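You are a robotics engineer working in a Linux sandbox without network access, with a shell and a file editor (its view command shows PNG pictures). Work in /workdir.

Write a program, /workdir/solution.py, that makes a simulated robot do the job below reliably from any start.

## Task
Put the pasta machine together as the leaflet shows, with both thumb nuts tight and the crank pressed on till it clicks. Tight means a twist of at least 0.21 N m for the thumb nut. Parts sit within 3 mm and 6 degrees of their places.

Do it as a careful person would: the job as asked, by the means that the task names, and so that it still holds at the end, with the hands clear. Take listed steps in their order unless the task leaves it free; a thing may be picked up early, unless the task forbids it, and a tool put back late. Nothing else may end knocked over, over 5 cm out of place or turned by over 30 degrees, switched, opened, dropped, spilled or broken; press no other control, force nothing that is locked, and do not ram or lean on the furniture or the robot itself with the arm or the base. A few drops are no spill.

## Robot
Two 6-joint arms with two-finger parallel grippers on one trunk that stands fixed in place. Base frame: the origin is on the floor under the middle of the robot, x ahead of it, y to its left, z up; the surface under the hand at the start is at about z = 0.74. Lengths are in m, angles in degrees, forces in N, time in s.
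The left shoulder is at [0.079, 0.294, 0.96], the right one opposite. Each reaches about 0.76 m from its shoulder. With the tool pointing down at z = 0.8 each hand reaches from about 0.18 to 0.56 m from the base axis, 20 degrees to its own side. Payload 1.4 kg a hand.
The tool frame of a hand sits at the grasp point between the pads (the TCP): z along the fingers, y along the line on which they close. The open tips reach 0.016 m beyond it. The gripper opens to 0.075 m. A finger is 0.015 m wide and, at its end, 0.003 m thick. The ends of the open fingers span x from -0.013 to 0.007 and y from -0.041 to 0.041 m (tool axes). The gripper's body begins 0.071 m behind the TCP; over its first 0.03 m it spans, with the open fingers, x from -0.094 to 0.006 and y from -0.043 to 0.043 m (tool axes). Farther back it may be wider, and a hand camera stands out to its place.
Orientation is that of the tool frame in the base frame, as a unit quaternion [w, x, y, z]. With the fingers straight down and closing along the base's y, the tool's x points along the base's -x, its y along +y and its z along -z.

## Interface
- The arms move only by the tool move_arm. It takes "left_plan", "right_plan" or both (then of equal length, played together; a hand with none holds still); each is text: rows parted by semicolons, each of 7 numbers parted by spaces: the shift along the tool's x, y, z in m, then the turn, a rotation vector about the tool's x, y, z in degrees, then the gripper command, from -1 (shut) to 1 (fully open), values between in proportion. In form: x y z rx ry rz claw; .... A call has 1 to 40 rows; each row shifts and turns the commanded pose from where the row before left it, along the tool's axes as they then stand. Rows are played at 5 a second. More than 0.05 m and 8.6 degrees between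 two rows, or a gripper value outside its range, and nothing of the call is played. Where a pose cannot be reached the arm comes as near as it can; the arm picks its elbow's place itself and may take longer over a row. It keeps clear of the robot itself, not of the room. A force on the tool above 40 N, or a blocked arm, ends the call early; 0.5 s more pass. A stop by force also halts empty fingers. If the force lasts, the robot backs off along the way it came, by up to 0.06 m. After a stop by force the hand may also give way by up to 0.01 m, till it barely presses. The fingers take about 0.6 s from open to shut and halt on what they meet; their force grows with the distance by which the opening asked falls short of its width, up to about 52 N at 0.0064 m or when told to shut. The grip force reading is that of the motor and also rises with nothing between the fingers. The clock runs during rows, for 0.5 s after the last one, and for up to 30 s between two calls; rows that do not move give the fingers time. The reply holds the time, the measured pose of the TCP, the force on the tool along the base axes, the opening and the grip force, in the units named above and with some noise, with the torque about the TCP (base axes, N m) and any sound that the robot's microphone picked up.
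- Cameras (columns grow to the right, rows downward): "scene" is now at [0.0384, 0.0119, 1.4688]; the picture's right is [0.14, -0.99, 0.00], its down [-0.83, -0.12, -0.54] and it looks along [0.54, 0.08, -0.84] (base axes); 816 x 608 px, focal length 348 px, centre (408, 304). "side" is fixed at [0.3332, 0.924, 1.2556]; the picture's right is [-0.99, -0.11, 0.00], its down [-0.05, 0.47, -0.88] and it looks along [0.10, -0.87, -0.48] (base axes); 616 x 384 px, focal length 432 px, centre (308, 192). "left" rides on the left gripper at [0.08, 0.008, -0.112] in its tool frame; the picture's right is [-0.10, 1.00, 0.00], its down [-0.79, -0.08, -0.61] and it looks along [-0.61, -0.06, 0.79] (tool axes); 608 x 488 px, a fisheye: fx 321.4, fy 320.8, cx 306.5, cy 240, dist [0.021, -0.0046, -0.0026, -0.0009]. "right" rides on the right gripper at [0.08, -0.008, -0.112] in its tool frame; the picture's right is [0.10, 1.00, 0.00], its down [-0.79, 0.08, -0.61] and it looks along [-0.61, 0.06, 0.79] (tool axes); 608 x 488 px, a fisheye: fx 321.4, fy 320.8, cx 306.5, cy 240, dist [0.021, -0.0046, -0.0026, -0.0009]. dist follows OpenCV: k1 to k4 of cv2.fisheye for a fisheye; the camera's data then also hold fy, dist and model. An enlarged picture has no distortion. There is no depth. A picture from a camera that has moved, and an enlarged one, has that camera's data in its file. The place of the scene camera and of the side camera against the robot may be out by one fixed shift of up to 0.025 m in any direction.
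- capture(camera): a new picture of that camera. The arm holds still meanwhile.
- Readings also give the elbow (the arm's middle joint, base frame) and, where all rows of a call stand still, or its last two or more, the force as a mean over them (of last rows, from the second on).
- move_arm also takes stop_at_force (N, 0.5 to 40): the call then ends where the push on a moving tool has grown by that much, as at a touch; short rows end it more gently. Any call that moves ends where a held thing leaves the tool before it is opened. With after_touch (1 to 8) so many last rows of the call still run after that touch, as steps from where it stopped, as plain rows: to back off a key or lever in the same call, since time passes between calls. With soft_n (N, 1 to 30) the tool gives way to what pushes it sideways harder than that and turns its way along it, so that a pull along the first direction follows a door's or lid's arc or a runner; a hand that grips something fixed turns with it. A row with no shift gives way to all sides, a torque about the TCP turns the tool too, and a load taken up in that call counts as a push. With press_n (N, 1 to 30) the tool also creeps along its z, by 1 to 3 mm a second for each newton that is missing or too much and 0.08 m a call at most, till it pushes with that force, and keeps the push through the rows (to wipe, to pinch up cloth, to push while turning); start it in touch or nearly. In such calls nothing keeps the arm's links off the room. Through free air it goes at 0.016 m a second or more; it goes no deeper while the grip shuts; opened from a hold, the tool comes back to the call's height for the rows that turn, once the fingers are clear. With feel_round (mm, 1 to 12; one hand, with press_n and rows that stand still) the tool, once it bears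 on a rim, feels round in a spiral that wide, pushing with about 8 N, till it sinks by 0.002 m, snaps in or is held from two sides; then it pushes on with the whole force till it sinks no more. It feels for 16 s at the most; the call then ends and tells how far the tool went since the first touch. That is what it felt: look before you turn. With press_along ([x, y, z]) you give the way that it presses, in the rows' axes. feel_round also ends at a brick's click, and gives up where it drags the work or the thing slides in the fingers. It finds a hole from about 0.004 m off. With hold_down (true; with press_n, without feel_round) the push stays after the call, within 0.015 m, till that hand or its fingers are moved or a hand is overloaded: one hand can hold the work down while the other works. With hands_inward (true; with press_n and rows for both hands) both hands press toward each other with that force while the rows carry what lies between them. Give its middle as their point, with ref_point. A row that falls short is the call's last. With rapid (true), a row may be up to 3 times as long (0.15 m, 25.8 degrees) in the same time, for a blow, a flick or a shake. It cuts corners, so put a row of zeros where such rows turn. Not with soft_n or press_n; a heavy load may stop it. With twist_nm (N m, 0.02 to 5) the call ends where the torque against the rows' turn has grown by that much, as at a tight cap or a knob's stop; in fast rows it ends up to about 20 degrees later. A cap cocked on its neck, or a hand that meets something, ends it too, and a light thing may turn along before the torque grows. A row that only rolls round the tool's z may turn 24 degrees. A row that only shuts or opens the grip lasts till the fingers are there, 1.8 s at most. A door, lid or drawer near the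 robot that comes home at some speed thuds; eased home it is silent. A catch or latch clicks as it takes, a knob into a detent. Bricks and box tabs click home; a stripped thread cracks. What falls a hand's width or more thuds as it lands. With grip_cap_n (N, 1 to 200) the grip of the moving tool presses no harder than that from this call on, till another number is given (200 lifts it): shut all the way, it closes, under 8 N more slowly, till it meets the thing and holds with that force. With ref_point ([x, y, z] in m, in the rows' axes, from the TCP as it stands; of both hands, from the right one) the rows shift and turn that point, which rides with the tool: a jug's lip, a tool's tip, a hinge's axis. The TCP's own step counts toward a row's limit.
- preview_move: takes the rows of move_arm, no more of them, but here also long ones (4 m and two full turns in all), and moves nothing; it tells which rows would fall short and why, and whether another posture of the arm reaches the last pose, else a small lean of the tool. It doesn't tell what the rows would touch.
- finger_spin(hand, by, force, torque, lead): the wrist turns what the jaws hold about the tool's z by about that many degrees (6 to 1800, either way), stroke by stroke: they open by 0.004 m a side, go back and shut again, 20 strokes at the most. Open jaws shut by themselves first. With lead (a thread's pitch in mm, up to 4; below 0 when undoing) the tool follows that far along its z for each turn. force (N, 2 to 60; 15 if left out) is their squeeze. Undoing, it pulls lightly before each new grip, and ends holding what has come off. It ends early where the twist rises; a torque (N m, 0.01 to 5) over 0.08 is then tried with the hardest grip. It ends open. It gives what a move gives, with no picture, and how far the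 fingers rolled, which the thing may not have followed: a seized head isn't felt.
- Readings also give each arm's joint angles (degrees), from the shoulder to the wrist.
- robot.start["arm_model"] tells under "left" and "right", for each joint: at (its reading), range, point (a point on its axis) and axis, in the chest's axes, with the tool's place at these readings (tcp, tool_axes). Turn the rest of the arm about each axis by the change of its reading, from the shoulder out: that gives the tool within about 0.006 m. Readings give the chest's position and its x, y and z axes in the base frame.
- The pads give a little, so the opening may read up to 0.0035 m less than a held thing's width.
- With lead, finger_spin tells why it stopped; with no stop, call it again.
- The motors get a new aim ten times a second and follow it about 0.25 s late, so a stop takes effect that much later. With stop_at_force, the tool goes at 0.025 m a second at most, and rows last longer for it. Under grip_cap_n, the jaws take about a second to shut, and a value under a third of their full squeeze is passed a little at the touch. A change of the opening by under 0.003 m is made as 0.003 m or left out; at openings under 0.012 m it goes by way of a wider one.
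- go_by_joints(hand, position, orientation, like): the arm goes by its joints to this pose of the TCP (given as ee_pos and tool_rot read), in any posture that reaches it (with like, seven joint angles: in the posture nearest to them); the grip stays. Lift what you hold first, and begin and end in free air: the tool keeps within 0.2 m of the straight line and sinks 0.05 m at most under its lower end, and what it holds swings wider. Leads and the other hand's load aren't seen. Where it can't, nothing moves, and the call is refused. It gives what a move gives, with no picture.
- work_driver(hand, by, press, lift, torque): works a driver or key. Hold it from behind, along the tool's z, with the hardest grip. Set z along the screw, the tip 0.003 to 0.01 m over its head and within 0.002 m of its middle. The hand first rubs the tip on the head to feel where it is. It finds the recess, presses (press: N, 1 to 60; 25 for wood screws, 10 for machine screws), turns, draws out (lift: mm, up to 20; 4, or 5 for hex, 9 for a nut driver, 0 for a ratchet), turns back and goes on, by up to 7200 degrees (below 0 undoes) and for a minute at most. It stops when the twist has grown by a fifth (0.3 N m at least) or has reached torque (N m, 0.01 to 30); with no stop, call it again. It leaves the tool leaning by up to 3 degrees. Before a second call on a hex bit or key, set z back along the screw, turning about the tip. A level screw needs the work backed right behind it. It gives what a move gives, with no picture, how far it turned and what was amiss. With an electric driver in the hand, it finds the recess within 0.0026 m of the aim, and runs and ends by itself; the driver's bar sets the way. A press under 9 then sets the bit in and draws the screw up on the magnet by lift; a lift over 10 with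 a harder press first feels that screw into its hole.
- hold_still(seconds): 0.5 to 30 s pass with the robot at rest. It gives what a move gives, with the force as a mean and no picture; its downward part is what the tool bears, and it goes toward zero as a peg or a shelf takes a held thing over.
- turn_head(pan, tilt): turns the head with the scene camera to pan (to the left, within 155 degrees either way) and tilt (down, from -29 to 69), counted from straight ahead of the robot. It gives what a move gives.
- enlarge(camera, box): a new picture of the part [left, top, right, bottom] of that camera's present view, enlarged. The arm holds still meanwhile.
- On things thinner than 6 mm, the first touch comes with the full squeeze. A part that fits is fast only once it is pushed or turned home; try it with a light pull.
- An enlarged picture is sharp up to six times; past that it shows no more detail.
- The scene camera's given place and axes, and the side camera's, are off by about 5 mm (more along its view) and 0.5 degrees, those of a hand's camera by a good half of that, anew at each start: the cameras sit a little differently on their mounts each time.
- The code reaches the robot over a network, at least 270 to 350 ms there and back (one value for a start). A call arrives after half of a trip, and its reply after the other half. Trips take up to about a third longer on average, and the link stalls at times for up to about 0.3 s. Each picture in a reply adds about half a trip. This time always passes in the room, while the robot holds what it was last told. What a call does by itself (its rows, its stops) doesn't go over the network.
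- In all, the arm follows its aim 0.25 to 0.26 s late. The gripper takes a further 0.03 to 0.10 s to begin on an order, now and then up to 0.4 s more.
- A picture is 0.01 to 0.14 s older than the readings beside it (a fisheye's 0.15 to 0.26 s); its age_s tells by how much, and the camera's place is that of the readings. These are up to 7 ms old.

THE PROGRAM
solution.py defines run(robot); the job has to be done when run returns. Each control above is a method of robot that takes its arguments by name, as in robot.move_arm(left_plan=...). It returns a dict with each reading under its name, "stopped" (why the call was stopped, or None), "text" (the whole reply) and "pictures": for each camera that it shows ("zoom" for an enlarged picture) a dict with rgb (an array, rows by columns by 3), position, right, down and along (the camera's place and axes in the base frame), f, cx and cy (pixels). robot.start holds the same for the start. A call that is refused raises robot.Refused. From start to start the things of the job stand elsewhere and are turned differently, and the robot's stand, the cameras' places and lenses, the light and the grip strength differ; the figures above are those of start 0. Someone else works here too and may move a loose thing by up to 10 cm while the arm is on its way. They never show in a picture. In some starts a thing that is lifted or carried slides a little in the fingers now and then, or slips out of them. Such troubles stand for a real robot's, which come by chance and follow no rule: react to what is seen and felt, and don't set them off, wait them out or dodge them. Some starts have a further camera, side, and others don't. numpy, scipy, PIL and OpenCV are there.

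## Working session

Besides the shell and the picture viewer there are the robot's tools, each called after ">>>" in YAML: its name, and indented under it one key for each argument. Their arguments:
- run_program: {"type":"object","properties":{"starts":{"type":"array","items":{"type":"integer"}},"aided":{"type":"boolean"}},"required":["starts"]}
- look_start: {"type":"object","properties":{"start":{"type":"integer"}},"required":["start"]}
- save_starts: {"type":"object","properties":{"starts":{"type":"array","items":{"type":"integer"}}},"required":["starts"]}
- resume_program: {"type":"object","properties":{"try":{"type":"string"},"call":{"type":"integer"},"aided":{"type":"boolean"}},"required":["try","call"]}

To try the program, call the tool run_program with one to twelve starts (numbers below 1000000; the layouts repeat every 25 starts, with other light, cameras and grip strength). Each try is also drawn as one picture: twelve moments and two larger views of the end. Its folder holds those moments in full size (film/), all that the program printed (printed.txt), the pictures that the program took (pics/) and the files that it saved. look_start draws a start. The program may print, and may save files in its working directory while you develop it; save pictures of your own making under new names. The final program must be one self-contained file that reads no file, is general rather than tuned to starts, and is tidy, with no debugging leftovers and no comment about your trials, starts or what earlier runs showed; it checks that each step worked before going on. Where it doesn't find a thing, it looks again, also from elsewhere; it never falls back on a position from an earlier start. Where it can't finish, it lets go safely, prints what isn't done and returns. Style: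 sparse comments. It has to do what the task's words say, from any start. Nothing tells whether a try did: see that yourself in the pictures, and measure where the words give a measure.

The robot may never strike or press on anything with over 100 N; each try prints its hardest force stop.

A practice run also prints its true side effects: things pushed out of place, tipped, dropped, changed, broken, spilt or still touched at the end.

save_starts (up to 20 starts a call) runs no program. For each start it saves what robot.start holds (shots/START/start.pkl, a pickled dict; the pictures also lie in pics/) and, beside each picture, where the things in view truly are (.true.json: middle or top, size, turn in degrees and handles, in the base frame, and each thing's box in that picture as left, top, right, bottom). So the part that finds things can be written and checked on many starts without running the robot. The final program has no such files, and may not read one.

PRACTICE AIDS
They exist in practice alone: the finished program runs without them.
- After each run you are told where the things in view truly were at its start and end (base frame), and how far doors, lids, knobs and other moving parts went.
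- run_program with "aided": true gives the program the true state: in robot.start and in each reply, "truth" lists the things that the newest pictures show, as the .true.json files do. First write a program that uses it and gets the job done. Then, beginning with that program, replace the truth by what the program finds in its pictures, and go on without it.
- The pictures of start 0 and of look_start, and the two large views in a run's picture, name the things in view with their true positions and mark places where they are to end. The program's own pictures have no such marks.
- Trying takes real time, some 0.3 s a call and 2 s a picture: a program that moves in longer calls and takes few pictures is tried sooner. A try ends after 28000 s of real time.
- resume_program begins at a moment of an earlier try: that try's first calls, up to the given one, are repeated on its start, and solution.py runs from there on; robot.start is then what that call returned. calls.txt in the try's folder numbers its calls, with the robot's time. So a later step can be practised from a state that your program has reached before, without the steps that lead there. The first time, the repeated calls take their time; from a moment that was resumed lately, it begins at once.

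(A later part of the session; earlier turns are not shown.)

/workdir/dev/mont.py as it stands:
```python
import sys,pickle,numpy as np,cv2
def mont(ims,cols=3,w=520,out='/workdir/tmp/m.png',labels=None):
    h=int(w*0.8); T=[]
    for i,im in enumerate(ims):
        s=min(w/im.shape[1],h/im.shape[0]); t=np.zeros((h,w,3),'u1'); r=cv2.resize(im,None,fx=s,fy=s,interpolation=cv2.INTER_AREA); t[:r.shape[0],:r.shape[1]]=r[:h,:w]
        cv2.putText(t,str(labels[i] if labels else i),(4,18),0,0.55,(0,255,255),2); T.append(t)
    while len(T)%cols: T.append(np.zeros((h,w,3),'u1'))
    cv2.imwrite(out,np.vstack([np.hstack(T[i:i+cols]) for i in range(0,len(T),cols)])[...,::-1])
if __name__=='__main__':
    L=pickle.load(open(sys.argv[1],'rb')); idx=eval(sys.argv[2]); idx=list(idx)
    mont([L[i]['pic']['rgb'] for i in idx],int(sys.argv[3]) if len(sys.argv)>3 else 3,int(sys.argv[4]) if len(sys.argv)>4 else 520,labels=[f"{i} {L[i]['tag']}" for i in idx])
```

```bash
cd /workdir; cat src/70_moves.py src/25_search.py
```

```text
# ---------------------------------------------------------------- getting about


def detours():
    """Changes to the joint angles at both ends of a way: first plain rises, then random swerves."""
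    rise, random = np.array([0, -1, 0, 1, 0, 0]), np.random.default_rng(0)
    for heights in sorted(itertools.product((0, 4, 9, 15, 23, 33), repeat=2), key=lambda r: sum(r) + max(r) / 9):
        yield np.outer(heights, rise)
    for size in np.linspace(5, 30, 120):
        yield size * (random.random((2, 1)) * rise + 0.5 * random.normal(size=(2, 6)))


class Mover:
    """Both arms in the scene: free ways, parking, and calibration on the frame."""

    def __init__(self, robot):
        self.link, self.scene = Link(robot), Scene()
        self.arms = [Arm(self.link, "left"), Arm(self.link, "right")]
        self.pan = robot.start["head pan, tilt"][0]

    def surroundings(self, arm, place, others=(), **spacing):
        held = [arm.load.part] if arm.load else []
        return np.vstack([self.scene.points(place, *held, **spacing), gather(others, place, 0, 1.2), [(0, 0, 9)]])

    def rooms(self, arm, path, points, openings=None):
        """How far the forearm, the hand and its load keep from things along a path."""
        tools, frames, tree, openings = arm.tool_at(path), arm.chain(path), cKDTree(points), openings or arm.openings()
        room = np.min([tree.query((frames[i] @ np.r_[centre, 1])[:, :3])[0] - r for i, centre, r in BULGES], 0)
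        points = points[np.all(np.abs(points - tools[:, :3, 3].mean(0)) < np.ptp(tools[:, :3, 3], axis=0) + 0.25, axis=1)]
        room = np.minimum(room, clearance(tools, *openings, points))
        lowest = extremes(tools, openings[1])[..., 2].min(1)
        if arm.load:
            shape, poses = arm.load.part.kind.shape, tools @ arm.load.pose
            for i, M in enumerate(poses):
                near = points[np.linalg.norm(points - apply(M, shape.middle), axis=1) < shape.size / 2 + 0.03]
                room[i] = min(room[i], shape.distance(apply(inv(M), near)).min(initial=1))
                lowest[i] = min(lowest[i], apply(M, shape.skin(10 * MM))[:, 2].min())
        return np.minimum(room, lowest - MAT_Z)

    def leeway(self, arm, T, way, points, openings=None):
        """Postures along a straight way from a tool pose, as far as the arm reaches and comes no nearer to things."""
        path, margins = arm.solve(np.array([shift(way * t) @ T for t in np.linspace(0, 1, int(norm(way) / 0.01) + 2)]))
        rooms = self.rooms(arm, path, points, openings)
        good = (margins > min(2, margins[0] - 0.3)) & (rooms > np.minimum(np.maximum.accumulate(rooms), 6 * MM) - 2.5 * MM)
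        count = max(np.cumprod(good & (margins > 0.6)).sum(), 1)
        return path[:count], rooms[:count]

    def backed(self, arm, T, way, opening):
        """The posture for a tool pose that is moved along a way as far as may be."""
        arm.joints(T)
        return self.leeway(arm, T, way, self.surroundings(arm, T[:3, 3]), [opening] * 2)[0][-1]

    def withdraw(self, arm, way, within=8 * MM):
        path = self.leeway(arm, arm.pose, way, self.surroundings(arm, arm.pose[:3, 3]), [arm.opening] * 2)[0]
        arm.run(path[1:] if len(path) > 1 else [arm.q], within)

    def way_out(self, arm, q, wanted, others):
        """A straight way from a posture to where the hand has room, and the room at both its ends."""
        T = arm.tool_at(q)
        points = self.surroundings(arm, T[:3, 3], others, far=0.45)
        best, rooms = q[None], self.rooms(arm, q[None], points)
        sideways = spin(2, np.arange(0, 360, 45))[:, :3, 0]
        for way in unit([Z, -T[:3, 2], Z - T[:3, 2], *(sideways + 1.5 * Z), *(sideways + 0.2 * Z)]):
            if rooms[-1] > wanted - 3 * MM:
                break
            path, found = self.leeway(arm, T, 0.12 * way, points)
            end = np.minimum(found, wanted).argmax() + 1
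            if found[end - 1] > rooms[-1] + 2 * MM:
                best, rooms = path[:end], found[:end]
        return best, rooms[0], rooms[-1]

    def move(self, arm, goal, within, others=()):
        """Goes by joints: straight out of and into tight places, and raised as far as it takes to pass over things."""
        wanted, best = 0.024 if arm.calibrated else 0.028, (-np.inf, None)
        (out, _, leaving), (back, there, arriving) = (self.way_out(arm, q, wanted, others) for q in (arm.q, goal))
        if there < 0:
            raise Trouble(f"no room for the {arm.name} arm")
        ends, points = np.array([out[-1], back[-1]]), self.surroundings(arm, arm.base, others, near=0, far=1.2)
        for number, changes in enumerate(detours()):
            swerves = [np.clip(q + change, arm.low + 3, arm.high - 3) for q, change in zip(ends, changes) if change.any()]
            knots = np.array([ends[0], *swerves, ends[1]])
            if arm.margin(knots).min() < min(1, *arm.margin(ends)):
                continue
            path = np.vstack([np.linspace(a, b, int(np.abs((b - a) * [3, 3, 2, 1.2, 1, 1]).max() / 6) + 2)[1:]
                              for a, b in zip(knots, knots[1:])])
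            offs = np.linalg.norm(arm.tool_at(path)[:, None, :3, 3] - arm.tool_at(ends)[:, :3, 3], axis=2)
            needed = np.minimum(wanted, (np.array([leaving, arriving]) - 3 * MM + 0.15 * offs).min(1))
            spare = (self.rooms(arm, path, points) - needed).min()
            best = max(best, (spare, swerves), key=lambda entry: entry[0])
            if best[0] > (0 if number < 35 else -3 * MM):
                break
        note("way", arm.name, len(out), leaving / MM, len(back), there / MM, arriving / MM, best[0] / MM, len(best[1]))  #dev
        if best[0] < -0.01:
            raise Trouble(f"no free way for the {arm.name} arm")
        corners = [*out[1:][-1:], *(q for knot in best[1] for q in (knot, knot))]
        arm.run([*out[1:], *corners, back[-1]], within if len(back) == 1 else max(within, 6 * MM))
        if len(back) > 1:
            arm.run(back[-2::-1], within)

    def travel(self, arm, goal, within=6 * MM):
        for other in self.arms:
            if other is not arm:
                self.park(other)
        self.move(arm, goal, within)

    def park(self, arm, bearing=95, fold=(0, 12, 76)):
        goal = np.clip([self.pan + (bearing if arm.name == "left" else -bearing), *fold, 0, 0], arm.low + 6, arm.high - 6)
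        if np.abs(goal - arm.q).max() > 8:
            self.move(arm, goal, 0.03)

    def overview(self, take):
        """A picture from the head, and the arms in it; an arm that hides the mats is moved and painted out."""
        for arm in self.arms:
            self.park(arm)
        picture, shown = take(), []
        view = View(picture)
        centre = np.mean(self.scene.mats, 0)[:3, 3] if self.scene.mats else view.on_plane(view.centre, MAT_Z)[0]
        grid = np.stack(np.meshgrid(np.linspace(-0.17, 0.17, 12), np.linspace(-0.46, 0.46, 30), [0]), -1).reshape(-1, 3)
        eye = view.pose[:3, 3]
        rays = unit(centre + apply(turn(Z, self.pan), grid) - eye)
        for arm in self.arms:
            if np.mean(trace(arm.bodies(), eye, rays)[3] >= 0) < 0.08:
                shown += arm.bodies()
                continue
            hidden = covered(view, arm.bodies()) > 0
            self.park(arm, -60, (27, -25, 72))
            second = take()["rgb"]
            hidden &= covered(view, arm.bodies()) == 0
            gain = np.median(((picture["rgb"][::8, ::8] + 1.0) / (second[::8, ::8] + 1.0)).reshape(-1, 3), 0)
            picture = {**picture, "rgb": np.where(hidden[..., None], np.uint8(np.clip(second * gain, 0, 255)), picture["rgb"])}
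        return picture, shown

    def survey(self):
        if self.scene.frame is None:
            self.find_bench()
        corners = np.c_[np.tile(self.scene.region, (2, 1)), np.repeat([TABLE_Z, TABLE_Z + 0.1], 4)]
        picture, arms = self.overview(lambda: stitch(self.link, corners))
        self.scene.read(View(picture, self.scene.white), arms)

    def locate_frame(self):
        scene = self.scene
        for arm in self.arms:
            self.park(arm)
        view = View(self.link.picture("scene"), scene.white).placed(scene.eye)
        pixels = view.pixels(padded(FRAME, scene.frame, 0.06))
        box = np.clip([*pixels.min(0), *pixels.max(0)], 0, np.tile(view.image.shape[1::-1], 2))
        view = View(self.link.picture("scene", box), scene.white).placed(scene.eye)
        scene.sight_frame(view)
        show("located", view, [(FRAME, scene.frame)], [], scene.frame[:2, 3] / MM, heading(scene.frame[:3, 0]))  #dev

    def find_bench(self):
        first, tilt = self.link.reading["head pan, tilt"]
        for pan in (0, 0, -20, 20, -45, 45):
            if pan:
                self.link.call("turn_head", pan=first + pan, tilt=tilt)
            self.pan, self.scene = first + pan, Scene()
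            if self.scene.find_bench(self.overview(lambda: self.link.picture("scene"))[0]):
                self.pan = heading(self.scene.bench[:3, 0])
                return
        raise Trouble("the frame and the mats were not found")

    def views(self, arm, middle, count):
        """Postures, as unlike each other as may be, from which the hand's camera sees a point."""
        random, n = np.random.default_rng(len(self.scene.failures + self.scene.phantoms)), 6000
        toward = unit(np.c_[random.uniform(-1.3, 1.3, (n, 2)), -np.ones(n)])
        distances = random.uniform(0.23, 0.42, n)
        right = unit(np.cross(random.normal(size=(n, 3)), toward))
        cameras = np.tile(np.eye(4), (n, 1, 1))
        cameras[:, :3] = np.stack([right, np.cross(toward, right), toward, middle - toward * distances[:, None]], -1)
        tools = cameras @ spin(0, random.uniform(-28, -12, n)) @ spin(1, random.uniform(-15, 15, n)) @ inv(arm.mount)
        q, margins = arm.solve(tools)
        good = (margins > 12) & (extremes(tools, FULL_GAP)[..., 2].min(1) > TABLE_Z + 0.21) & (lean_of(tools) < 60)
        good[good] = clearance(tools[good], FULL_GAP, FULL_GAP, gather(self.scene.fixtures, middle, 0, 0.6)) > 0.025
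        q, chosen = q[good], []
        near = np.exp(-8 * distances[good])
        for _ in range(min(count, len(q))):
            apart = [np.linalg.norm((q - other) * [2, 1.5, 1.5, 1, 1.3, 0.6], axis=1) for other in chosen]
            chosen.append(q[np.argmax(near * (np.min(apart, 0) if apart else 1 / (9 + lean_of(tools[good]))))])
        return chosen[:1] + sorted(chosen[1:], key=lambda q: q[5])

    def vantage(self, points, needs):
        """Takes a hand to where its camera best sees some points; gives the arm, and which of them it sees."""
        middle = np.average(points, 0, needs)
        for arm in sorted(self.arms, key=lambda arm: norm(arm.base - middle)):
            postures = self.views(arm, middle, 12)
            if postures:
                seen = [in_sight(self.scene.bodies(), arm.camera_at(q)[:3, 3], points) for q in postures]
                best = int(np.argmax(seen @ needs * np.r_[1.1, np.ones(len(seen) - 1)]))
                arm.claw = 1.0
                self.travel(arm, postures[best], 0.02)
                return arm, seen[best]
        return None, np.ones(len(points), bool)

    def sight(self, arm, view, hand, reach):
        """The frame's pose as a picture from the hand shows it."""
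        scene = self.scene
        others = [hand, *(part.body for part in scene.parts if norm(part.middle - scene.frame[:3, 3]) < 0.3)]
        spread = np.repeat([reach / MM, reach / MM / 5], 3)
        found = refine(view, FRAME, scene.frame, spread, others, reach, max(reach / 9, 1.5 * MM))
        return fit(view, FRAME, found.pose, spread, others, MM, anchor=scene.frame) if reach > 0.012 else found

    def calibrate(self, arm):
        scene, sights, arm.errors = self.scene, [], np.zeros(15)
        arm.tints = arm.tints or [scene.white / scene.white[1]]
        for q in self.views(arm, apply(scene.frame, FRAME.middle), 8):
            self.travel(arm, q, 0.02)
            self.link.call("hold_still", seconds=0.5)
            view, hand = arm.look(apply(scene.frame, FRAME.corners))
            found = self.sight(arm, view, hand, 0.045 if len(sights) < 4 else 0.015)
            show("cal", view, [(FRAME, found.pose)], [hand], found.support, gap(found.pose, scene.frame))  #dev
            if found.support > 0.4:
                sights.append((arm.q, inv(view.pose) @ found.pose))
                misses = arm.calibrate(sights, FRAME, scene.frame)
        arm.calibrated = len(sights) >= 5 and np.median(np.linalg.norm(misses, axis=1)) < 4
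        note("calibrated", arm.name, len(sights), arm.errors[:3] / MM, arm.errors[3:9], arm.errors[9:] / MM, sights and np.linalg.norm(misses, axis=1))  #dev
        if not arm.calibrated:
            scene.failures.append(arm.pose)
            raise Trouble(f"the {arm.name} hand's camera does not agree with the head's")

    def balance(self, arm, view, others):
        """Sets a picture's white by the mats in it, and keeps their tint for the hand's other pictures."""
        size = view.image.shape[1::-1]
        pixels = np.stack(np.meshgrid(*(np.linspace(8, n - 8, 24) for n in size)), -1).reshape(-1, 2)
        seen = view.shows(pixels) & (self.scene.floor(view.on_plane(pixels, MAT_Z), 0.012) > TABLE_Z)
        seen &= trace(others, view.pose[:3, 3], view.rays(pixels))[3] < 0
        if seen.sum() > 100:
            view.white = np.median(view.colours(pixels[seen]), 0) + 1
            arm.tints.append(view.white / view.white[1])
# ---------------------------------------------------------------- searching a picture

def covered(view, bodies, margin=0):
    mask = np.zeros(view.image.shape[:2], np.uint8)
    for shape, M in bodies:
        for solid in shape.solids:
            corners = view.pixels(apply(M, list(itertools.product(*zip(solid.lo - margin, solid.hi + margin)))))
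            if np.abs(corners).max() < 2e4:
                cv2.fillConvexPoly(mask, cv2.convexHull(np.round(corners).astype(np.int32)), 1)
    return mask


def on_a_line(field, peak, size):
    """Whether a peak of a field is only a bit of some long edge."""
    reach = spin(2, np.arange(180))[:, None, :2, 0] * np.linspace(-2.5, 2.5, 30)[:, None] * size
    x, y = np.clip(np.int32(peak + reach), 0, np.array(field.shape[::-1]) - 1).T
    return field[y, x].min(0).max() > 0.4 * field[peak[::-1]]


def seeds(view, kind, region, floor, known):
    """The pixels within a region of the table that look most like a part of this kind, the likeliest first."""
    size = kind.shape.size
    ring = view.pixels(np.c_[region, np.full(len(region), MAT_Z)])
    scale = view.scale(view.on_plane(np.array(view.image.shape[1::-1]) / 2, MAT_Z)[0])
    level = max(0, int(round(np.log2(size * scale / 45))))
    small, width = view.halved(level), size * scale / 2 ** level
    free = cv2.fillPoly(np.zeros(small.image.shape[:2], np.uint8), [np.int32(ring.clip(-2e4, 2e4) / 2 ** level)], 1)
    free = np.float32(free > covered(small, known, MM))
    like, girth, logs = small.like(kind.colour), kind.girth * width / size, np.log(small.image + 20)
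    coloured = cv2.GaussianBlur(like * free, (0, 0), girth / 3) - 0.8 * cv2.GaussianBlur(like, (0, 0), girth)
    ground = np.log(cv2.medianBlur(np.uint8(small.image), 2 * int(1.5 * girth) + 1) + np.float32(20))
    odd = cv2.GaussianBlur(np.float32(ramp(np.abs(logs - ground).max(2), 0.1, 0.3)) * free, (0, 0), girth / 3)
    free *= 1 - 0.8 * ramp(cv2.GaussianBlur(small.like(CLOTH), (0, 0), girth / 2), 0.05, 0.25)
    fields = [field * free for field in (coloured * (0.3 + odd), odd * (0.3 + cv2.GaussianBlur(like, (0, 0), girth / 3)))]
    whole = [field.copy() for field in fields]
    pixels = np.stack(np.meshgrid(*(np.arange(0, n, 4) for n in free.shape[::-1])), -1)
    mats = np.float32(floor(small.on_plane(pixels.reshape(-1, 2), MAT_Z)) > np.full(pixels[..., 0].size, TABLE_Z))
    mats = cv2.resize(mats.reshape(pixels.shape[:2]), free.shape[::-1])
    odd = np.float32(ramp(np.abs(logs - np.median(logs[mats > 0.5], 0)).max(2), 0.08, 0.25)) if mats.max() > 0.5 else mats
    fields.append(cv2.GaussianBlur(odd * free * cv2.erode(mats, np.ones((7, 7))), (0, 0), girth / 2))
    for i in itertools.islice(itertools.cycle(range(3)), 200):
        _, value, _, peak = cv2.minMaxLoc(fields[i])
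        lined = i < 2 and on_a_line(whole[i], peak, width)
        for field in fields[:2 if lined else 3]:
            cv2.circle(field, peak, int(girth) + 1, 0, -1)
        if value > 0.02 and not lined:
            yield np.array(peak) * 2.0 ** level


def lying(kind, R, xy, floor):
    """The pose of a part that lies turned by R with its middle over xy; floor gives the height under points."""
    skin = apply(R, kind.shape.skin(kind.shape.size / 12) - kind.shape.middle)
    return shift(*xy, kind.lift + np.max(floor(xy + 0.8 * skin[:, :2]) - skin[:, 2])) @ R @ shift(-kind.shape.middle)


def lying_at(view, kind, R, pixel, floor):
    M = lying(kind, R, view.on_plane(pixel, MAT_Z + kind.girth / 2)[0, :2], floor)
    return lying(kind, R, view.on_plane(pixel, apply(M, kind.shape.middle)[2])[0, :2], floor)


def agreement(view, shape, M, others):
    """How much of a shape shows, and how well the colours there suit its materials and differ from those round it."""
    points, middle = apply(M, shape.skin(shape.size / 16)), apply(M, shape.middle)
    pixels = view.pixels(points + 0.1 * (middle - points))
    pixels = pixels[view.shows(pixels)]
    _, _, material, owner = trace([(shape, M), *others], view.pose[:3, 3], view.rays(pixels))
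    mine = (owner == 0) & (material != HOLE)
    shown = ramp(mine.sum() / len(points), 0.3, 0.75)
    if not shown:
        return 0.0
    colours, material = view.colours(pixels[mine]) / view.white, material[mine]
    rim = outline(view, shape, M)
    outside = np.vstack([rim.pixels + side * rim.normals * 3 * MM * view.scale(middle) for side in SIDES])
    outside = outside[trace([(shape, M)], view.pose[:3, 3], view.rays(outside))[3] < 0][::2]
    if not len(outside):
        return 0.0
    apart = np.abs(np.log(colours[::2, None] + 0.2) - np.log(view.colours(outside) / view.white + 0.2)).max(2)
    distinct = ramp(np.mean(ramp(np.percentile(apart, 25, axis=1), 0.04, 0.14)), 0.1, 0.55)
    suited = np.mean([max(likeness(colours[material == m], m, view.glare).mean(), (0.7 if view.glare else 0.3) * (m in (*SHINY, WOOD)))
                      for m in set(material)])
    return float(shown * (0.2 + 0.8 * distinct * suited))


def merit_of(view, shape, found, others):
    return found.all_round * agreement(view, shape, found.pose, others)


def overlaps(shape, M, bodies):
    skin = apply(M, shape.skin())
    depths = (-other.distance(apply(inv(N), skin)) for other, N in bodies)
    return any(np.mean(depth > -0.5 * MM) > 0.15 or np.mean(depth > 3 * MM) > 0.03 for depth in depths)


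def identify(view, kind, pixel, floor, others, tilt=8, slanted=False):
    """The pose that best explains the picture round a pixel, with its merit."""
    shape, trials = kind.shape, []
    view, ray = view.cropped(pixel, 1.1 * shape.size * view.scale(view.on_plane(pixel, MAT_Z)[0]) + 20), view.rays(pixel)
    pixel = view.pixels(view.pose[:3, 3] + ray)[0]
    near = [(s, M) for s, M in others if norm(view.pixels(apply(M, s.middle))[0] - pixel)
            < 0.6 * (s.size + shape.size) * view.scale(apply(M, s.middle))]
    for R in kind.slants(300) if slanted else kind.attitudes(6 if shape.size > 4 * kind.girth else 12):
        M, score = slide(view, shape, lying_at(view, kind, R, pixel, floor), 0.35 * shape.size, near)
        trials.append((score, R, M))
    trials.sort(key=lambda trial: -trial[0])
    trials = trials[:12] if slanted else trials[:3] + [
        t for rest in kind.rests for t in [t for t in trials if angle(t[1][2, :3], rest[2, :3]) < 1][:1 + view.glare]]
    best = (0.0, None)
    for _, R, M in {trial[0]: trial for trial in trials}.values():
        M = lying_at(view, kind, R, view.pixels(apply(M, shape.middle))[0], floor)
        found = fit(view, shape, M, (30, 30, 3, tilt, tilt, 15), near, blur=shape.size / 35, finest=shape.size / 300)
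        merit = merit_of(view, shape, found, near)
        if merit > best[0] and not overlaps(shape, found.pose, near):
            best = (merit, found.pose)
    return best


def mistaken(view, kind, merit, M, floor, others):
    """Whether what looks like a gear is rather a nut, or the other way round."""
    rival = KINDS.get({"gear": "nut", "nut": "gear"}.get(kind.name))
    return bool(rival) and identify(view, rival, view.pixels(apply(M, kind.shape.middle))[0], floor, others)[0] > merit + 0.03


def seen_again(view, shape, M, known):
    """The merit of a pose that a part had before, and its pose now: the same one if it seems not to have moved."""
    again = refine(view, shape, M, (2, 2, 1, 2, 2, 2), known, 4 * MM)
    moved = np.linalg.norm(apply(again.pose, shape.corners) - apply(M, shape.corners), axis=1).max()
    merit = merit_of(view, shape, again, known)
    return (merit + 0.08, M) if moved < 5 * MM and merit > 0.17 else (merit, again.pose)


def search(view, kind, count, region, floor, known, tilt=8, hints=(), trust=lambda M: 1):
    """Poses for parts of a kind, the best first, each with its merit; hints are poses that they had before."""
    shape, found = kind.shape, [seen_again(view, kind.shape, M, known) for M in hints]

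    def distinct():
        kept = []
        for merit, M in sorted(((merit * trust(M), M) for merit, M in found if merit > 0), key=lambda f: -f[0]):
            middle = apply(M, shape.middle)
            apart = [np.cross(apply(N, shape.middle) - middle, unit(middle - view.pose[:3, 3])) for _, N in kept]
            if all(norm(v) > 0.55 * kind.girth for v in apart) and not overlaps(shape, M, [(shape, N) for _, N in kept]):
                kept.append((merit, M))
        return kept

    for pixel in itertools.islice(seeds(view, kind, region, floor, known), 6 * count + 15):
        sure = [(shape, M) for merit, M in distinct() if merit > 0.45]
        if len(sure) >= count:
            break
        if trace(sure, view.pose[:3, 3], view.rays(pixel))[3][0] < 0:
            merit, M = identify(view, kind, pixel, floor, known, tilt)
            found += [] if 0.15 < merit < 0.45 and mistaken(view, kind, merit, M, floor, known) else [(merit, M)]
    return distinct()


def plan_view(view, centre, half, grain, hidden):
    """Points of a grid on the mats' level, the colour at each, and whether it can be seen."""
    axis = np.arange(-half, half, grain)
    points = np.stack(np.meshgrid(centre[0] + axis, centre[1] + axis, [MAT_Z]), -1)[:, :, 0]
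    pixels = view.pixels(points.reshape(-1, 3)).reshape(*points.shape[:2], 2)
    blocked = cv2.remap(covered(view, hidden), pixels.astype(np.float32), None, cv2.INTER_NEAREST)
    return points, view.colours(pixels), view.shows(pixels) & (blocked == 0)


def mat_colour(view, centre, hidden):
    """The mats are the least red stretch of the table."""
    _, colours, seen = plan_view(view, centre, 0.5, 0.01, hidden)
    colours = colours[seen] + 3
    colours = colours[np.abs(np.log(colours[:, 1] / np.median(colours[:, 1])) - 0.1) < 0.5]
    order = np.argsort(colours[:, 0] * np.maximum(1, colours[:, 2] / colours[:, 1]) ** 3 / colours[:, 1])
    return np.float32(np.median(colours[order[:len(order) // 12]], 0) - 3)


def find_mats(view, centre, hidden):
    grain, shape = 4 * MM, SHAPES["mat"]
    points, colours, seen = plan_view(view, centre, 0.75, grain, hidden)
    like = np.float32(np.where(seen, likeness(colours / view.white, MAT), 0.4))
    offsets = np.stack(np.meshgrid(*[np.arange(-62, 63) * grain] * 2), -1)
    scores = []
    for yaw in range(0, 180, 3):
        out = (np.abs(offsets @ turn(Z, yaw)[:2, :2]) - shape.hi[:2]).max(-1)
        inside, rim, band = out < 0, (out < 0) & (out > -0.016), (out > 0) & (out < 0.016)
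        scores.append(cv2.filter2D(like, -1, np.float32(inside / inside.sum() + rim / rim.sum() - 2 * band / band.sum())))
    best, mats = np.max(scores, 0) * (np.linalg.norm(points[..., :2] - centre, axis=-1) < 0.55), []
    for _ in range(2):
        peak = np.unravel_index(best.argmax(), best.shape)
        M = pose(turn(Z, 3 * np.argmax([s[peak] for s in scores])), (*points[peak][:2], TABLE_Z))
        mats.append((float(best[peak]), fit(view, shape, M, (4, 4, 2, 0.5, 0.5, 2), hidden, blur=4 * MM).pose))
        best[np.linalg.norm(points - points[peak], axis=-1) < 0.3] = 0
    return mats
```

```bash
cd /workdir/runs; grep -n -E "SETBACK|plan|hunt|spot|raked|aside|UNDONE" 041_start88/log.txt | tail -60 | cut -c1-200; echo; grep -n -E "SETBACK|plan|hunt|spot|raked|aside|UNDONE" 041_start94/log.txt | tail -40 | cut -c1-200
```

```text
455:485 SEE spot block 0.16 0.20 [0.19 -0.23 1.08] 5.08
458:488 SEE hunt block [0.53 -0.08 0.75] (0.26 0.24)
459:489 SEE spot block 0.25 0.39 [0.08 0.05 -0.00] 0.95
460:490 SEE spot block 0 0 [0.00 0.00 0.00] 0
463:493 SETBACK the left arm was stopped: left hand out of reach, approached as far as the arm can
467:505 SEE hunt block [0.53 -0.44 0.75] (0.25 0.20)
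468:506 SEE spot block 0.21 0.28 [-0.57 -1.24 1.34] 2.09
469:507 SEE spot block 0.23 0.34 [4.13 5.35 4.41] 98.28
471:509 SEE hunt block [0.26 -0.31 0.76] (0.68)
472:510 SEE spot block 0.64 0.66 [0.19 -0.12 0.04] 0.86
474:516 raked None [-0.21 0.67 -0.60] [9.24 -3.83 0.00] [27.42 -6.63 -11.09] [-1.90 1.80 3.60]
476:520 SEE spot block 0.63 0.63 [-30.03 7.97 -1.00] 1.78
477:520 SETBACK no room for the right arm
481:536 raked None [0.15 0.08 -1.90] [11.48 -27.72 0.00] [16.51 -34.41 -7.44] [-5.20 3.30 2.80]
483:540 SEE spot block 0.12 0.38 [2.83 -5.91 12.42] 112.77
484:540 SETBACK the block is not where it was seen
488:552 SEE hunt block [0.53 -0.44 0.75] (0.23 0.21)
489:553 SEE spot block 0.25 0.41 [1.76 -0.30 -0.29] 3.68
490:554 SEE spot block 0 0.32 [5.74 -11.03 -0.12] 0.81
493:557 SEE hunt block [0.26 -0.31 0.76] (0.43 0.27)
494:558 SEE spot block 0.35 0.43 [-0.28 0.98 0.47] 2.11
495:559 SEE spot block 0.38 0.35 [-13.57 -10.61 -9.69] 111.25
497:561 SEE hunt block [0.26 0.39 0.76] (0.32 0.29)
498:562 SEE spot block 0.29 0.39 [-0.14 3.19 1.45] 4.33
499:563 SEE spot block 0.31 0.43 [30.06 -16.31 1.67] 1.75
501:565 SEE hunt block [0.28 0.20 0.75] (0.28)
502:566 SEE spot block 0.29 0.36 [-2.27 3.53 4.71] 6.45
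505:569 SEE hunt block [0.27 -0.16 0.75] (0.22)
506:570 SEE spot block 0 0 [0.00 0.00 0.00] 0
509:573 SEE hunt block [0.50 0.34 0.76] (0.21 0.19)
510:574 SEE spot block 0.20 0.26 [-0.88 -1.69 1.27] 5.94
511:575 SEE spot block 0.17 0.23 [-0.57 -6.71 -0.73] 8.77
514:578 SEE hunt block [0.28 -0.46 0.75] (0.37 0.25)
515:579 SEE spot block 0.36 0.51 [3.01 6.49 -3.25] 115.36
516:580 SEE spot block 0.20 0.28 [-0.70 0.18 0.03] 1.38
518:582 SEE hunt block [0.51 -0.24 0.75] (0.22 0.22)
519:583 SEE spot block 0.001631 0.40 [22.72 -2.00 0.42] 9.04
520:584 SEE spot block 0 0 [0.00 0.00 0.00] 0
523:587 SEE hunt block [0.48 0.52 0.75] ()
525:589 SEE hunt block [0.55 0.20 0.75] ()
527:591 SEE hunt block [0.26 0.54 0.75] (0.28 0.24)
528:592 SEE spot block 0 0 [0.00 0.00 0.00] 0
529:593 SEE spot block 0.21 0.27 [5.94 -0.64 2.82] 1.58
532:596 SEE hunt block [0.53 -0.08 0.75] (0.22 0.21)
533:597 SEE spot block 0.20 0.33 [0.95 2.66 0.06] 0.86
534:598 SEE spot block 0.23 0.32 [-18.97 0.14 -0.35] 1.48
536:600 SEE hunt block [0.48 -0.44 0.75] ()
539:603 SEE hunt block [0.21 -0.04 0.75] (0.26 0.20)
540:604 SEE spot block 0.23 0.43 [-0.25 -0.08 -0.07] 2.20
541:605 SEE spot block 0.39 0.37 [2.32 -6.60 1.97] 31.35
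542:605 SETBACK no way to fit the back gear side block
546:615 SETBACK no way to fit the back gear side block
549:624 SETBACK no way to fit the back gear side block
552:633 SETBACK no way to fit the back gear side block
555:642 SETBACK no way to fit the back gear side block
558:651 SETBACK no way to fit the back gear side block
561:660 SETBACK no way to fit the back gear side block
564:669 SETBACK no way to fit the back gear side block
567:678 SETBACK no way to fit the back gear side block
568:678 UNDONE (back gear side block gear side keeper crank side keeper gear side nut crank side nut feed table guard crank)

942:1097 SEE spot keeper 0.36 0.63 [-1.18 0.65 0.22] 6.78
945:1100 SEE hunt keeper [0.50 0.42 0.76] (0.22)
946:1101 SEE spot keeper 0.10 0.23 [-25.21 1.65 -3.47] 4.56
948:1103 SEE hunt keeper [0.70 0.47 0.75] ()
951:1106 SEE hunt keeper [0.68 -0.15 0.76] ()
954:1109 SEE hunt keeper [0.66 0.25 0.75] (0.23)
955:1110 SEE spot keeper 0.22 0.66 [0.31 -4.72 -0.04] 2.93
957:1112 SEE hunt keeper [0.45 0.57 0.75] (0.27 0.27)
958:1113 SEE spot keeper 0.23 0.27 [0.75 -0.74 -0.33] 1.71
959:1114 SEE spot keeper 0.17 0.37 [4.01 24.30 -0.43] 2.47
962:1117 SEE hunt keeper [0.47 -0.38 0.75] (0.20)
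963:1118 SEE spot keeper 0.17 0.37 [-0.41 -0.44 0.30] 1.23
966:1121 SEE hunt keeper [0.41 0.35 0.75] (0.27 0.22)
967:1122 SEE spot keeper 0.16 0.31 [-0.87 -0.22 0.92] 3.02
968:1123 SEE spot keeper 0.19 0.29 [-0.35 -0.40 0.30] 2.18
971:1126 SEE hunt keeper [0.51 -0.04 0.75] (0.20 0.19)
972:1127 SEE spot keeper 0.02888 0.30 [-13.95 -29.40 -0.29] 5.85
973:1128 SEE spot keeper 0.20 0.32 [0.25 0.16 -0.23] 0.12
976:1131 SEE hunt keeper [0.70 0.64 0.75] ()
979:1134 SEE hunt keeper [0.41 -0.18 0.75] (0.23)
980:1135 SEE spot keeper 0.22 0.40 [0.14 0.55 -0.36] 2.81
982:1137 SEE hunt keeper [0.63 -0.41 0.75] ()
985:1140 SEE hunt keeper [0.39 0.59 0.75] (0.30 0.20)
986:1141 SEE spot keeper 0.20 0.39 [-0.58 -1.65 0.91] 2.09
987:1142 SEE spot keeper 0.19 0.28 [-1.13 0.52 0.20] 2.96
989:1144 SEE hunt keeper [0.70 0.10 0.75] ()
991:1146 SEE hunt keeper [0.36 0.11 0.75] ()
994:1149 SEE hunt keeper [0.44 -0.40 0.75] (0.28 0.20)
995:1150 SEE spot keeper 0.18 0.41 [-13.03 -26.51 -0.21] 1.80
996:1151 SEE spot keeper 0.21 0.28 [-0.20 -0.16 0.10] 0.87
999:1154 SEE hunt keeper [0.58 0.60 0.75] (0.20)
1000:1155 SEE spot keeper 0.13 0.17 [-4.41 0.35 -1.13] 19.39
1002:1157 SEE hunt keeper [0.55 0.33 0.76] (0.21)
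1003:1158 SEE spot keeper 0.19 0.36 [2.73 -57.33 0.74] 7.87
1006:1161 SEE hunt keeper [0.55 -0.15 0.76] (0.41)
1007:1162 SEE spot keeper 0.42 0.57 [-0.17 3.74 -2.62] 8.18
1008:1162 plan gear side keeper [0.49 -0.06 0.75] 6.36 (0 88) False
1011:1166 SEE spot keeper 0.23 0.38 [13.95 -6.58 1.60] 7.03
1012:1166 SETBACK the keeper is not where it was seen
1014:1167 UNDONE (gear side keeper gear side nut crank side nut feed table guard crank)
```

```bash
cd /workdir; cat dev/lib.py | head -150; cat dev/fakesim.py | head -150
```

```text
import sys,glob,pickle,json,time,os
def note(*a,**k): pass
show=show_survey=mark=track=note
for _f in sorted(glob.glob(os.environ.get('SRC','/workdir/src')+'/*.py')): exec(compile(open(_f).read(),_f,'exec'))
np.set_printoptions(precision=4, suppress=True, linewidth=170)
from mont import mont
def load(p): return pickle.load(open(p,'rb'))
def truth(s):
    seen={}
    for c in ['scene','left','right','side']:
        try: t=json.load(open(f'/workdir/shots/{s%25}/pics/000_{c}.true.json'))
        except: continue
        for th in t['things']: seen[(th['name'],tuple(th['centre']))]=th
    return list(seen.values())
def true_frame(s):
    t=[t for t in truth(s) if 'frame' in t['name']][0]; return pose(turn(Z,t['yaw']),[*t['centre'][:2],0.74])
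def draw(view,items,k=1,others=(),gamma=1,box=None):
    x0,y0,x1,y1=[int(x) for x in box] if box is not None else (0,0,*view.image.shape[1::-1]); x0=max(x0,0); y0=max(y0,0)
    im=view.image[y0:y1,x0:x1]; im=cv2.resize((255*(im/255).clip(0,1)**gamma).astype('u1'),None,fx=k,fy=k,interpolation=cv2.INTER_CUBIC)
    for i,(sh,M) in enumerate(items):
        o=outline(view,sh,M,[x for j,x in enumerate(items) if j!=i]+list(others),step=4/k)
        for p,w in zip(o.pixels,o.weights): cv2.circle(im,tuple(np.round(((p-[x0,y0]+.5)*k-.5)*16).astype(int)),12,(0,255,0) if w>.5 else (0,220,255),-1,cv2.LINE_AA,4)
    return im
def closeup(view,sh,M,w=400,others=(),gamma=.7,pad=.15):
    c=view.pixels(apply(M,sh.corners)); lo,hi=c.min(0),c.max(0); h=max(hi[0]-lo[0],(hi[1]-lo[1])/.8)*(.5+pad); m=(lo+hi)/2
    H,W=view.image.shape[:2]; m=np.clip(m,0,[W,H]); h=min(h,2000)
    return draw(view,[(sh,M)],w/2/h,others,gamma,[m[0]-h,m[1]-.8*h,m[0]+h,m[1]+.8*h])
def mosaic(s):
    """stitched 4x picture of a parked survey"""
    f=glob.glob(f'/workdir/runs/013_start{s}/log.pkl') or glob.glob(f'/workdir/runs/007_start{s}/log.pkl'); L=[l['pic'] for l in load(f[0]) if l['cam']=='scene']; p=L[0]; k=4
    im=cv2.resize(p['rgb'],None,fx=k,fy=k,interpolation=cv2.INTER_CUBIC); out={**p,'f':p['f']*k,'cx':p['cx']*k,'cy':p['cy']*k}
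    base=im.copy()
    for t in sorted(L[1:],key=lambda t:t['f']):
        a=out['f']/t['f']; A=np.array([[a,0,out['cx']-.5-a*(t['cx']-.5)],[0,a,out['cy']-.5-a*(t['cy']-.5)]])
        old=cv2.warpAffine(base,A,t['rgb'].shape[1::-1],flags=cv2.WARP_INVERSE_MAP|cv2.INTER_LINEAR,borderMode=cv2.BORDER_REPLICATE)[::4,::4]+1.; gain=np.median((old/(t['rgb'][::4,::4]+1.)).reshape(-1,3),0)
        cv2.warpAffine((t['rgb']*gain).clip(0,255).astype('u1'),A,im.shape[1::-1],im,cv2.INTER_LINEAR,cv2.BORDER_TRANSPARENT)
    out['rgb']=im; return p,out
import copyreg
def _kind(n): return KINDS[n]
def _shape(n): return SHAPES[n]
copyreg.pickle(Kind,lambda k:(_kind,(k.name,)))
def _red_shape(s):
    for n,x in SHAPES.items():
        if x is s: return _shape,(n,)
    return Shape,(s.solids,s.roughness/MM,s.berth/MM)
copyreg.pickle(Shape,_red_shape)
def sheet(files,cols=2,w=1000,h=520):
    ims=[cv2.resize(cv2.imread(f),(w,h),interpolation=cv2.INTER_AREA) for f in files]
    while len(ims)%cols: ims.append(ims[0]*0)
    cv2.imwrite('/workdir/tmp/m.png',np.vstack([np.hstack(ims[i:i+cols]) for i in range(0,len(ims),cols)]))
class FakeRobot:
    def __init__(s,n): s.start=load(f'/workdir/shots/{n}/start.pkl')
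def fake(n):
    link=Link(FakeRobot(n)); sc=load(f'/workdir/data/scene{n}.pkl'); sc.cradles=[(p.kind,p.pose) for p in sc.parts if p.kind.round and p.kind.name!='nut']
    return sc,[Arm(link,'left'),Arm(link,'right')]
LAYOUTS=list(range(25))
def _view(d,shape):
    v=View.__new__(View); v.__dict__.update(d); v.image=np.broadcast_to(np.float32(0),shape); v.cache={}; return v
copyreg.pickle(View,lambda v:(_view,({k:x for k,x in vars(v).items() if k not in('image','cache')},v.image.shape)))
def rundir(k): return k if '/' in str(k) else sorted(glob.glob(f'/workdir/runs/{k}*'))[0]
def seen(run,n,name=''):
    """(view, record) of a logged fit"""
    d=rundir(run); rec=load(sorted(glob.glob(f'{d}/see/{n:04d}_{name}*.pkl'))[0]); return View(pic(d,rec['pic']),rec['white'],True).placed(rec['pose']),rec
def pic(run,n):
    d=load(f'{rundir(run)}/raw/{n}.pkl'); d['rgb']=cv2.imdecode(d['rgb'],1); return d
def filepic(f):
    d=json.load(open(f+'.json')); d['rgb']=cv2.imread(f+'.png')[...,::-1].copy(); return d
def _copy(s):
    v=View.__new__(View); v.__dict__.update(s.__dict__); return v
View.__copy__=_copy

def tracks(run):
    out=[]
    with open(rundir(run)+'/track.pkl','rb') as f:
        while True:
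            try: out.append(pickle.load(f))
            except EOFError: return out
def refresh(job):
    """re-make the steps of a pickled job after the sources changed"""
    new=rated_steps()
    for a,b in zip(itertools.chain(*job.steps),itertools.chain(*new)):
        b.part=a.part; b.fast=getattr(a,"fast",a.part is not None and b.label!="crank")
        if a.part is not None: a.part.seat=pose(a.part.seat,b.pose[:3,3])
    job.scene.__dict__.setdefault("failures",[]); job.link.__dict__.setdefault("clicks",0); job.__dict__.setdefault("placed",True); job.__dict__.setdefault("surveyed",True); job.gears=[s for s in itertools.chain(*new) if s.label in [g.label for g in getattr(job,"gears",[t for t in itertools.chain(*new) if t.kind.name=="gear"])]]
    for a in job.arms:
        if not hasattr(a,'tints'): a.tints=[a.white/a.white[1]]
    for p in job.scene.parts: p.__dict__.setdefault('checked',False)
    job.steps=new; job.scene.set_frame(job.scene.frame)
View.glare=False
def remount(job,step):
    arm=[a for a in job.arms if a.load][0]; part=arm.load.part; best=[]
    for seat in [s for s in job.steps[step] if s.part is None and s.kind is part.kind]:
        g=job.goal(seat,part); i=job.arms.index(arm)
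        k=int(np.argmin([min(norm(G-S@inv(arm.load.pose)) for S in part.kind.turns) for G in GRIPS[part.kind.name].tools]))
        best.append((g.holds[i,k],seat,g,(i,k)))
    c,seat,g,hold=min(best,key=lambda b:b[0]); note('cost',c); return arm,seat,g.best(hold)
def restitch(run,n,scene):
    """the stitched survey picture that ended at call n"""
    d=rundir(run); L=[l.split()[:2] for l in open(d+'/raw.txt')]; L={int(a):b for a,b in L}; k=n
    while L.get(k)!='enlarge': k-=1
    while L.get(k)=='enlarge': k-=1
    class Lk:
        i=k-1
        def picture(s,*a): s.i+=1; return pic(d,s.i)
    corners=np.c_[np.tile(scene.region,(2,1)),np.repeat([TABLE_Z,TABLE_Z+0.1],4)]
    return View(stitch(Lk(),corners),scene.white).placed(scene.eye)
def job_at(run,n):
    d=rundir(run); cks=sorted(int(f.split('/')[-1][:-4]) for f in glob.glob(d+'/ck/*.pkl')); return load(f'{d}/ck/{max([c for c in cks if c<=n] or cks[:1])}.pkl')[0]
"""kinematic stand-in for the robot with stubbed vision: catches logic errors offline. usage: fakesim.py layout main"""
import lib, traceback
from lib import *
cv2.setNumThreads(1); Linkage.STIFFNESS=Linkage.STIFFNESS*1e6; Arm.STICK=Arm.PLAY=0
class Sim:
    class Refused(Exception): pass
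    def __init__(s,n):
        s.start=load(f'/workdir/shots/{n}/start.pkl'); s.truth=load(f'/workdir/data/scene{n}.pkl'); s.r={k:v for k,v in s.start.items() if k!='pictures'}
        s.L={h:Linkage(s.start,h) for h in('left','right')}; s.q={h:s.L[h].from_listed(s.start[h+'_joint angles']) for h in s.L}; s.held={}; s.gap={h:.075 for h in s.L}; s.n=0; s.t=0
        s.frame=Part(KINDS['frame'],s.truth.frame); s.things=[s.frame]+s.truth.parts; s.cmd={h:s.L[h].forward(s.q[h]) for h in s.L}; s.worst=[]
    def out(s,**k):
        s.n+=1
        for h,L in s.L.items():
            T=L.forward(s.q[h]); a=np.zeros(7); a[L.LISTED]=s.q[h]*L.signs+L.zeros
            s.r.update({h+'_ee_pos':T[:3,3],h+'_tool_rot':np.roll(Rotation.from_matrix(T[:3,:3]).as_quat(),1),h+'_joint angles':a,h+'_finger_gap':s.gap[h]})
        return {**s.r,'stopped':None,'text':'','time':s.t,**k}
    def move_arm(s,**k):
        extra={}
        for h,L in s.L.items():
            rows=[np.array(r.split(),float) for r in k.get(h+'_plan','').split(';') if r.strip()]; assert len(rows)<=40; s.t+=.2*len(rows)+.4
            for r in rows:
                assert norm(r[:3])<=.05*(1+2*k.get('rapid',0)) and norm(r[3:6])<=8.6*(1+2*k.get('rapid',0)), r
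                s.cmd[h]=s.cmd[h]@twist(np.r_[r[:3],np.radians(r[3:6])]); q,m=L.inverse(s.cmd[h])
                if m<-.5: extra['out of reach']=1; print('REACH',s.n,q); s.cmd[h]=L.forward(s.q[h]); break
                if 'stop_at_force' in k or 'press_n' in k or s.contact(h,q): continue
                s.q[h]=q; T=s.cmd[h]; want=(r[6]+1)/2*.075
                if h in s.held:
                    p,rel=s.held[h]; old=p.pose; p.pose=old if hasattr(p,"fixed") else T@rel
                    if p is s.frame:
                        p.pose=levelled(p.pose)
                        for o in s.things[1:]:
                            if FRAME.bound.distance(apply(inv(old),[o.middle]))[0]<0: o.pose=p.pose@inv(old)@o.pose
                    if want>s.gap[h]+.001:
                        del s.held[h]; s.gap[h]=want; P=apply(p.pose,p.kind.shape.skin()); dz=(P[:,2]-s.truth.floor(P,.004)).min()
                        if p is not s.frame and dz<.002: p.pose=shift(0,0,-dz+p.kind.lift*(dz>0))@p.pose
                        if p.kind.name=='crank' and dz>.01: p.pose=pose(s.frame.pose,p.pose[:3,3])
                    continue
                for p in s.things[::-1] if want<s.gap[h] else ():
                    if p is not s.frame and not p.kind.round and p.kind.shape.bound.distance(apply(inv(p.pose),[apply(T,[0,0,.01])]))[0]<.004:
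                        ax=[a for a in (*p.pose[:3,:3].T,*-p.pose[:3,:3].T)]; a=max(ax,key=lambda a:a@T[:3,1]); c=apply(T,[0,0,.01]); p.pose=shift(c)@swing(a,T[:3,1])@shift(-c)@p.pose
                    P=apply(inv(T)@p.pose,p.kind.shape.skin(2*MM)); P=P[(np.abs(P[:,0])<.007)&(P[:,2]<.016)&(P[:,2]>-.02)&(np.abs(P[:,1])<s.gap[h]/2)]
                    if len(P) and np.ptp(P[:,1])>want: s.gap[h]=np.ptp(P[:,1])-.001; s.held[h]=(p,shift(0,-(P[:,1].max()+P[:,1].min())/2,0)@inv(T)@p.pose); break
                else: s.gap[h]=want
        return s.out(**extra)
    def contact(s,h,q): return False
    def hold_still(s,seconds): s.t+=seconds; return s.out()
    def finger_spin(s,hand,**k): s.held.pop(hand,0); s.gap[hand]+=.008; return s.out(stopped='twist',text='the twist rose')
    def capture(s,camera): return s.out(pictures={camera:s.start['pictures'][camera]})
    def enlarge(s,camera,box): return s.out(pictures={'zoom':s.start['pictures'][camera]})
def install(sim,job):
    def nearest(view,shape,M):
        W=np.eye(4)
        for a in job.arms:
            if gap(view.pose,inv(a.pose)@a.camera_at(a.q))[0]<1e-4: W=inv(a.pose)
        c=[(norm(apply(W,p.middle)-apply(M,shape.middle)),i) for i,p in enumerate(sim.things) if p.kind.shape is shape or (p is sim.frame and shape.solids[0] is FRAME.solids[0])]; d,i=min(c); p=sim.things[i]
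        return Fit(p.kind.nearest(W@p.pose,M),.8,90,.8) if d<.02 else Fit(M,.1,9,.1)
    lib.refine=lib.fit=lambda view,shape,M,*a,**k: nearest(view,shape,M)
    lib.agreement=lambda *a: .9
    def search(view,kind,count,region,floor,known,tilt=8,hints=(),trust=None):
        return [(.8,p.pose) for p in sim.things if p.kind is kind and within(region,p.middle) and not overlaps(kind.shape,p.pose,known) and in_sight([STAND],view.pose[:3,3],apply(p.pose,kind.shape.skin())).mean()>.6]
    lib.search=search; lib.stitch=lambda link,c: link.picture('scene')
    def bench(sc,p):
        for k in('frame','eye','white','bench','region','mats','fixtures'): setattr(sc,k,getattr(sim.truth,k))
        return True
    Scene.find_bench=bench
    def table(sc,view,arms):
        sc.cloth=sim.truth.cloth; g=2*MM; ax=np.arange(-.7,.7,g); c=sc.region.mean(0); P=np.stack(np.meshgrid(c[0]+ax,c[1]+ax,[MAT_Z]),-1)[:,:,0]
        step=cv2.morphologyEx(np.float32(sc.floor(P)),cv2.MORPH_GRADIENT,np.ones((3,3)))>MM; bare=np.uint8(within(sc.outline((-.005,.04),.04),P)&~step)
        for q in [*sc.cloth,*(apply(M,[x,0,0]) for k,M in sc.cradles for x in(-.075,0,.075) if k.lift)]: cv2.circle(bare,[int(v) for v in (q[:2]-P[0,0,:2])/g],6,0,-1)
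        sc.bare=(bare>0,P[0,0,:2],g)
    Scene.map_table=table; Mover.balance=lambda *a:None
    Approach.thread=lambda s: s.advance((s.seat.stop,)) and None
    Arm.twist=lambda s: .5*-s.pose[2,2]
    bear=Arm.bear
    def bear2(s,q,force,rows=2): job.link.clicks+=norm(force)>25; return bear(s,q,force,rows)
    Arm.bear=bear2
    adv=Approach.advance
    Approach.advance=lambda s,*legs,**k: adv(s,*[(max(l[0],s.seat.stop*(s.seat.kind.name=='crank')),*l[1:]) for l in legs],**k)
    low=Approach.lower
    def lower(s):
        p=sim.held[s.arm.name][0]; p.pose=sim.frame.pose@s.seat.pose; p.fixed=True; low(s)
    Approach.lower=lower
    rake=Handler.rake
    def rake2(s,arm,part,T,stroke):
        p=min(sim.things[1:],key=lambda p:norm(p.middle-part.middle)); p.pose=shift(stroke)@p.pose; lib.note('RAKE',part.kind.name,arm.name,lean_of(T),stroke); rake(s,arm,part,T,stroke)
    Handler.rake=rake2
    lib.identify=lambda *a,**k:(0,None)
    tight=Fitter.tighten
    def tighten(s,seat):
        p=min(sim.things[1:],key=lambda p:norm(p.middle-seat.part.middle)); p.pose=sim.frame.pose@seat.pose; p.fixed=True; tight(s,seat)
    Fitter.tighten=tighten
def go(n,main,verbose=1):
    import harness
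    sim=Sim(n); job=getattr(lib,'Job',Handler)(sim); install(sim,job); lib.show=lib.show_survey=lib.mark=lambda *a,**k:None
    log=open(f'/workdir/tmp/fake{n}.txt','w'); lib.note=lambda *a:(log.write(f'{sim.n} '+' '.join(map(harness.fmt,a))+'\n'),log.flush()); t=time.time()
    g=dict(vars(lib)); g['job']=job; g['sim']=sim
    try: exec(main,g)
    except Exception: print(n,traceback.format_exc()[-900:])
    job.link.robot=None; pickle.dump(job,open(f'/workdir/tmp/fake{n}.pkl','wb'))
    print(n,'calls',sim.n,'simtime',round(sim.t),'cpu',round(time.time()-t),'fitted',len(job.scene.fitted()),flush=True)
def _go(n): go(n,sys.argv[2] if len(sys.argv)>2 else 'job.assemble()')
if __name__=='__main__':
    from multiprocessing import Pool
    Pool(2,maxtasksperchild=1).map(_go,eval(sys.argv[1]),1)
```

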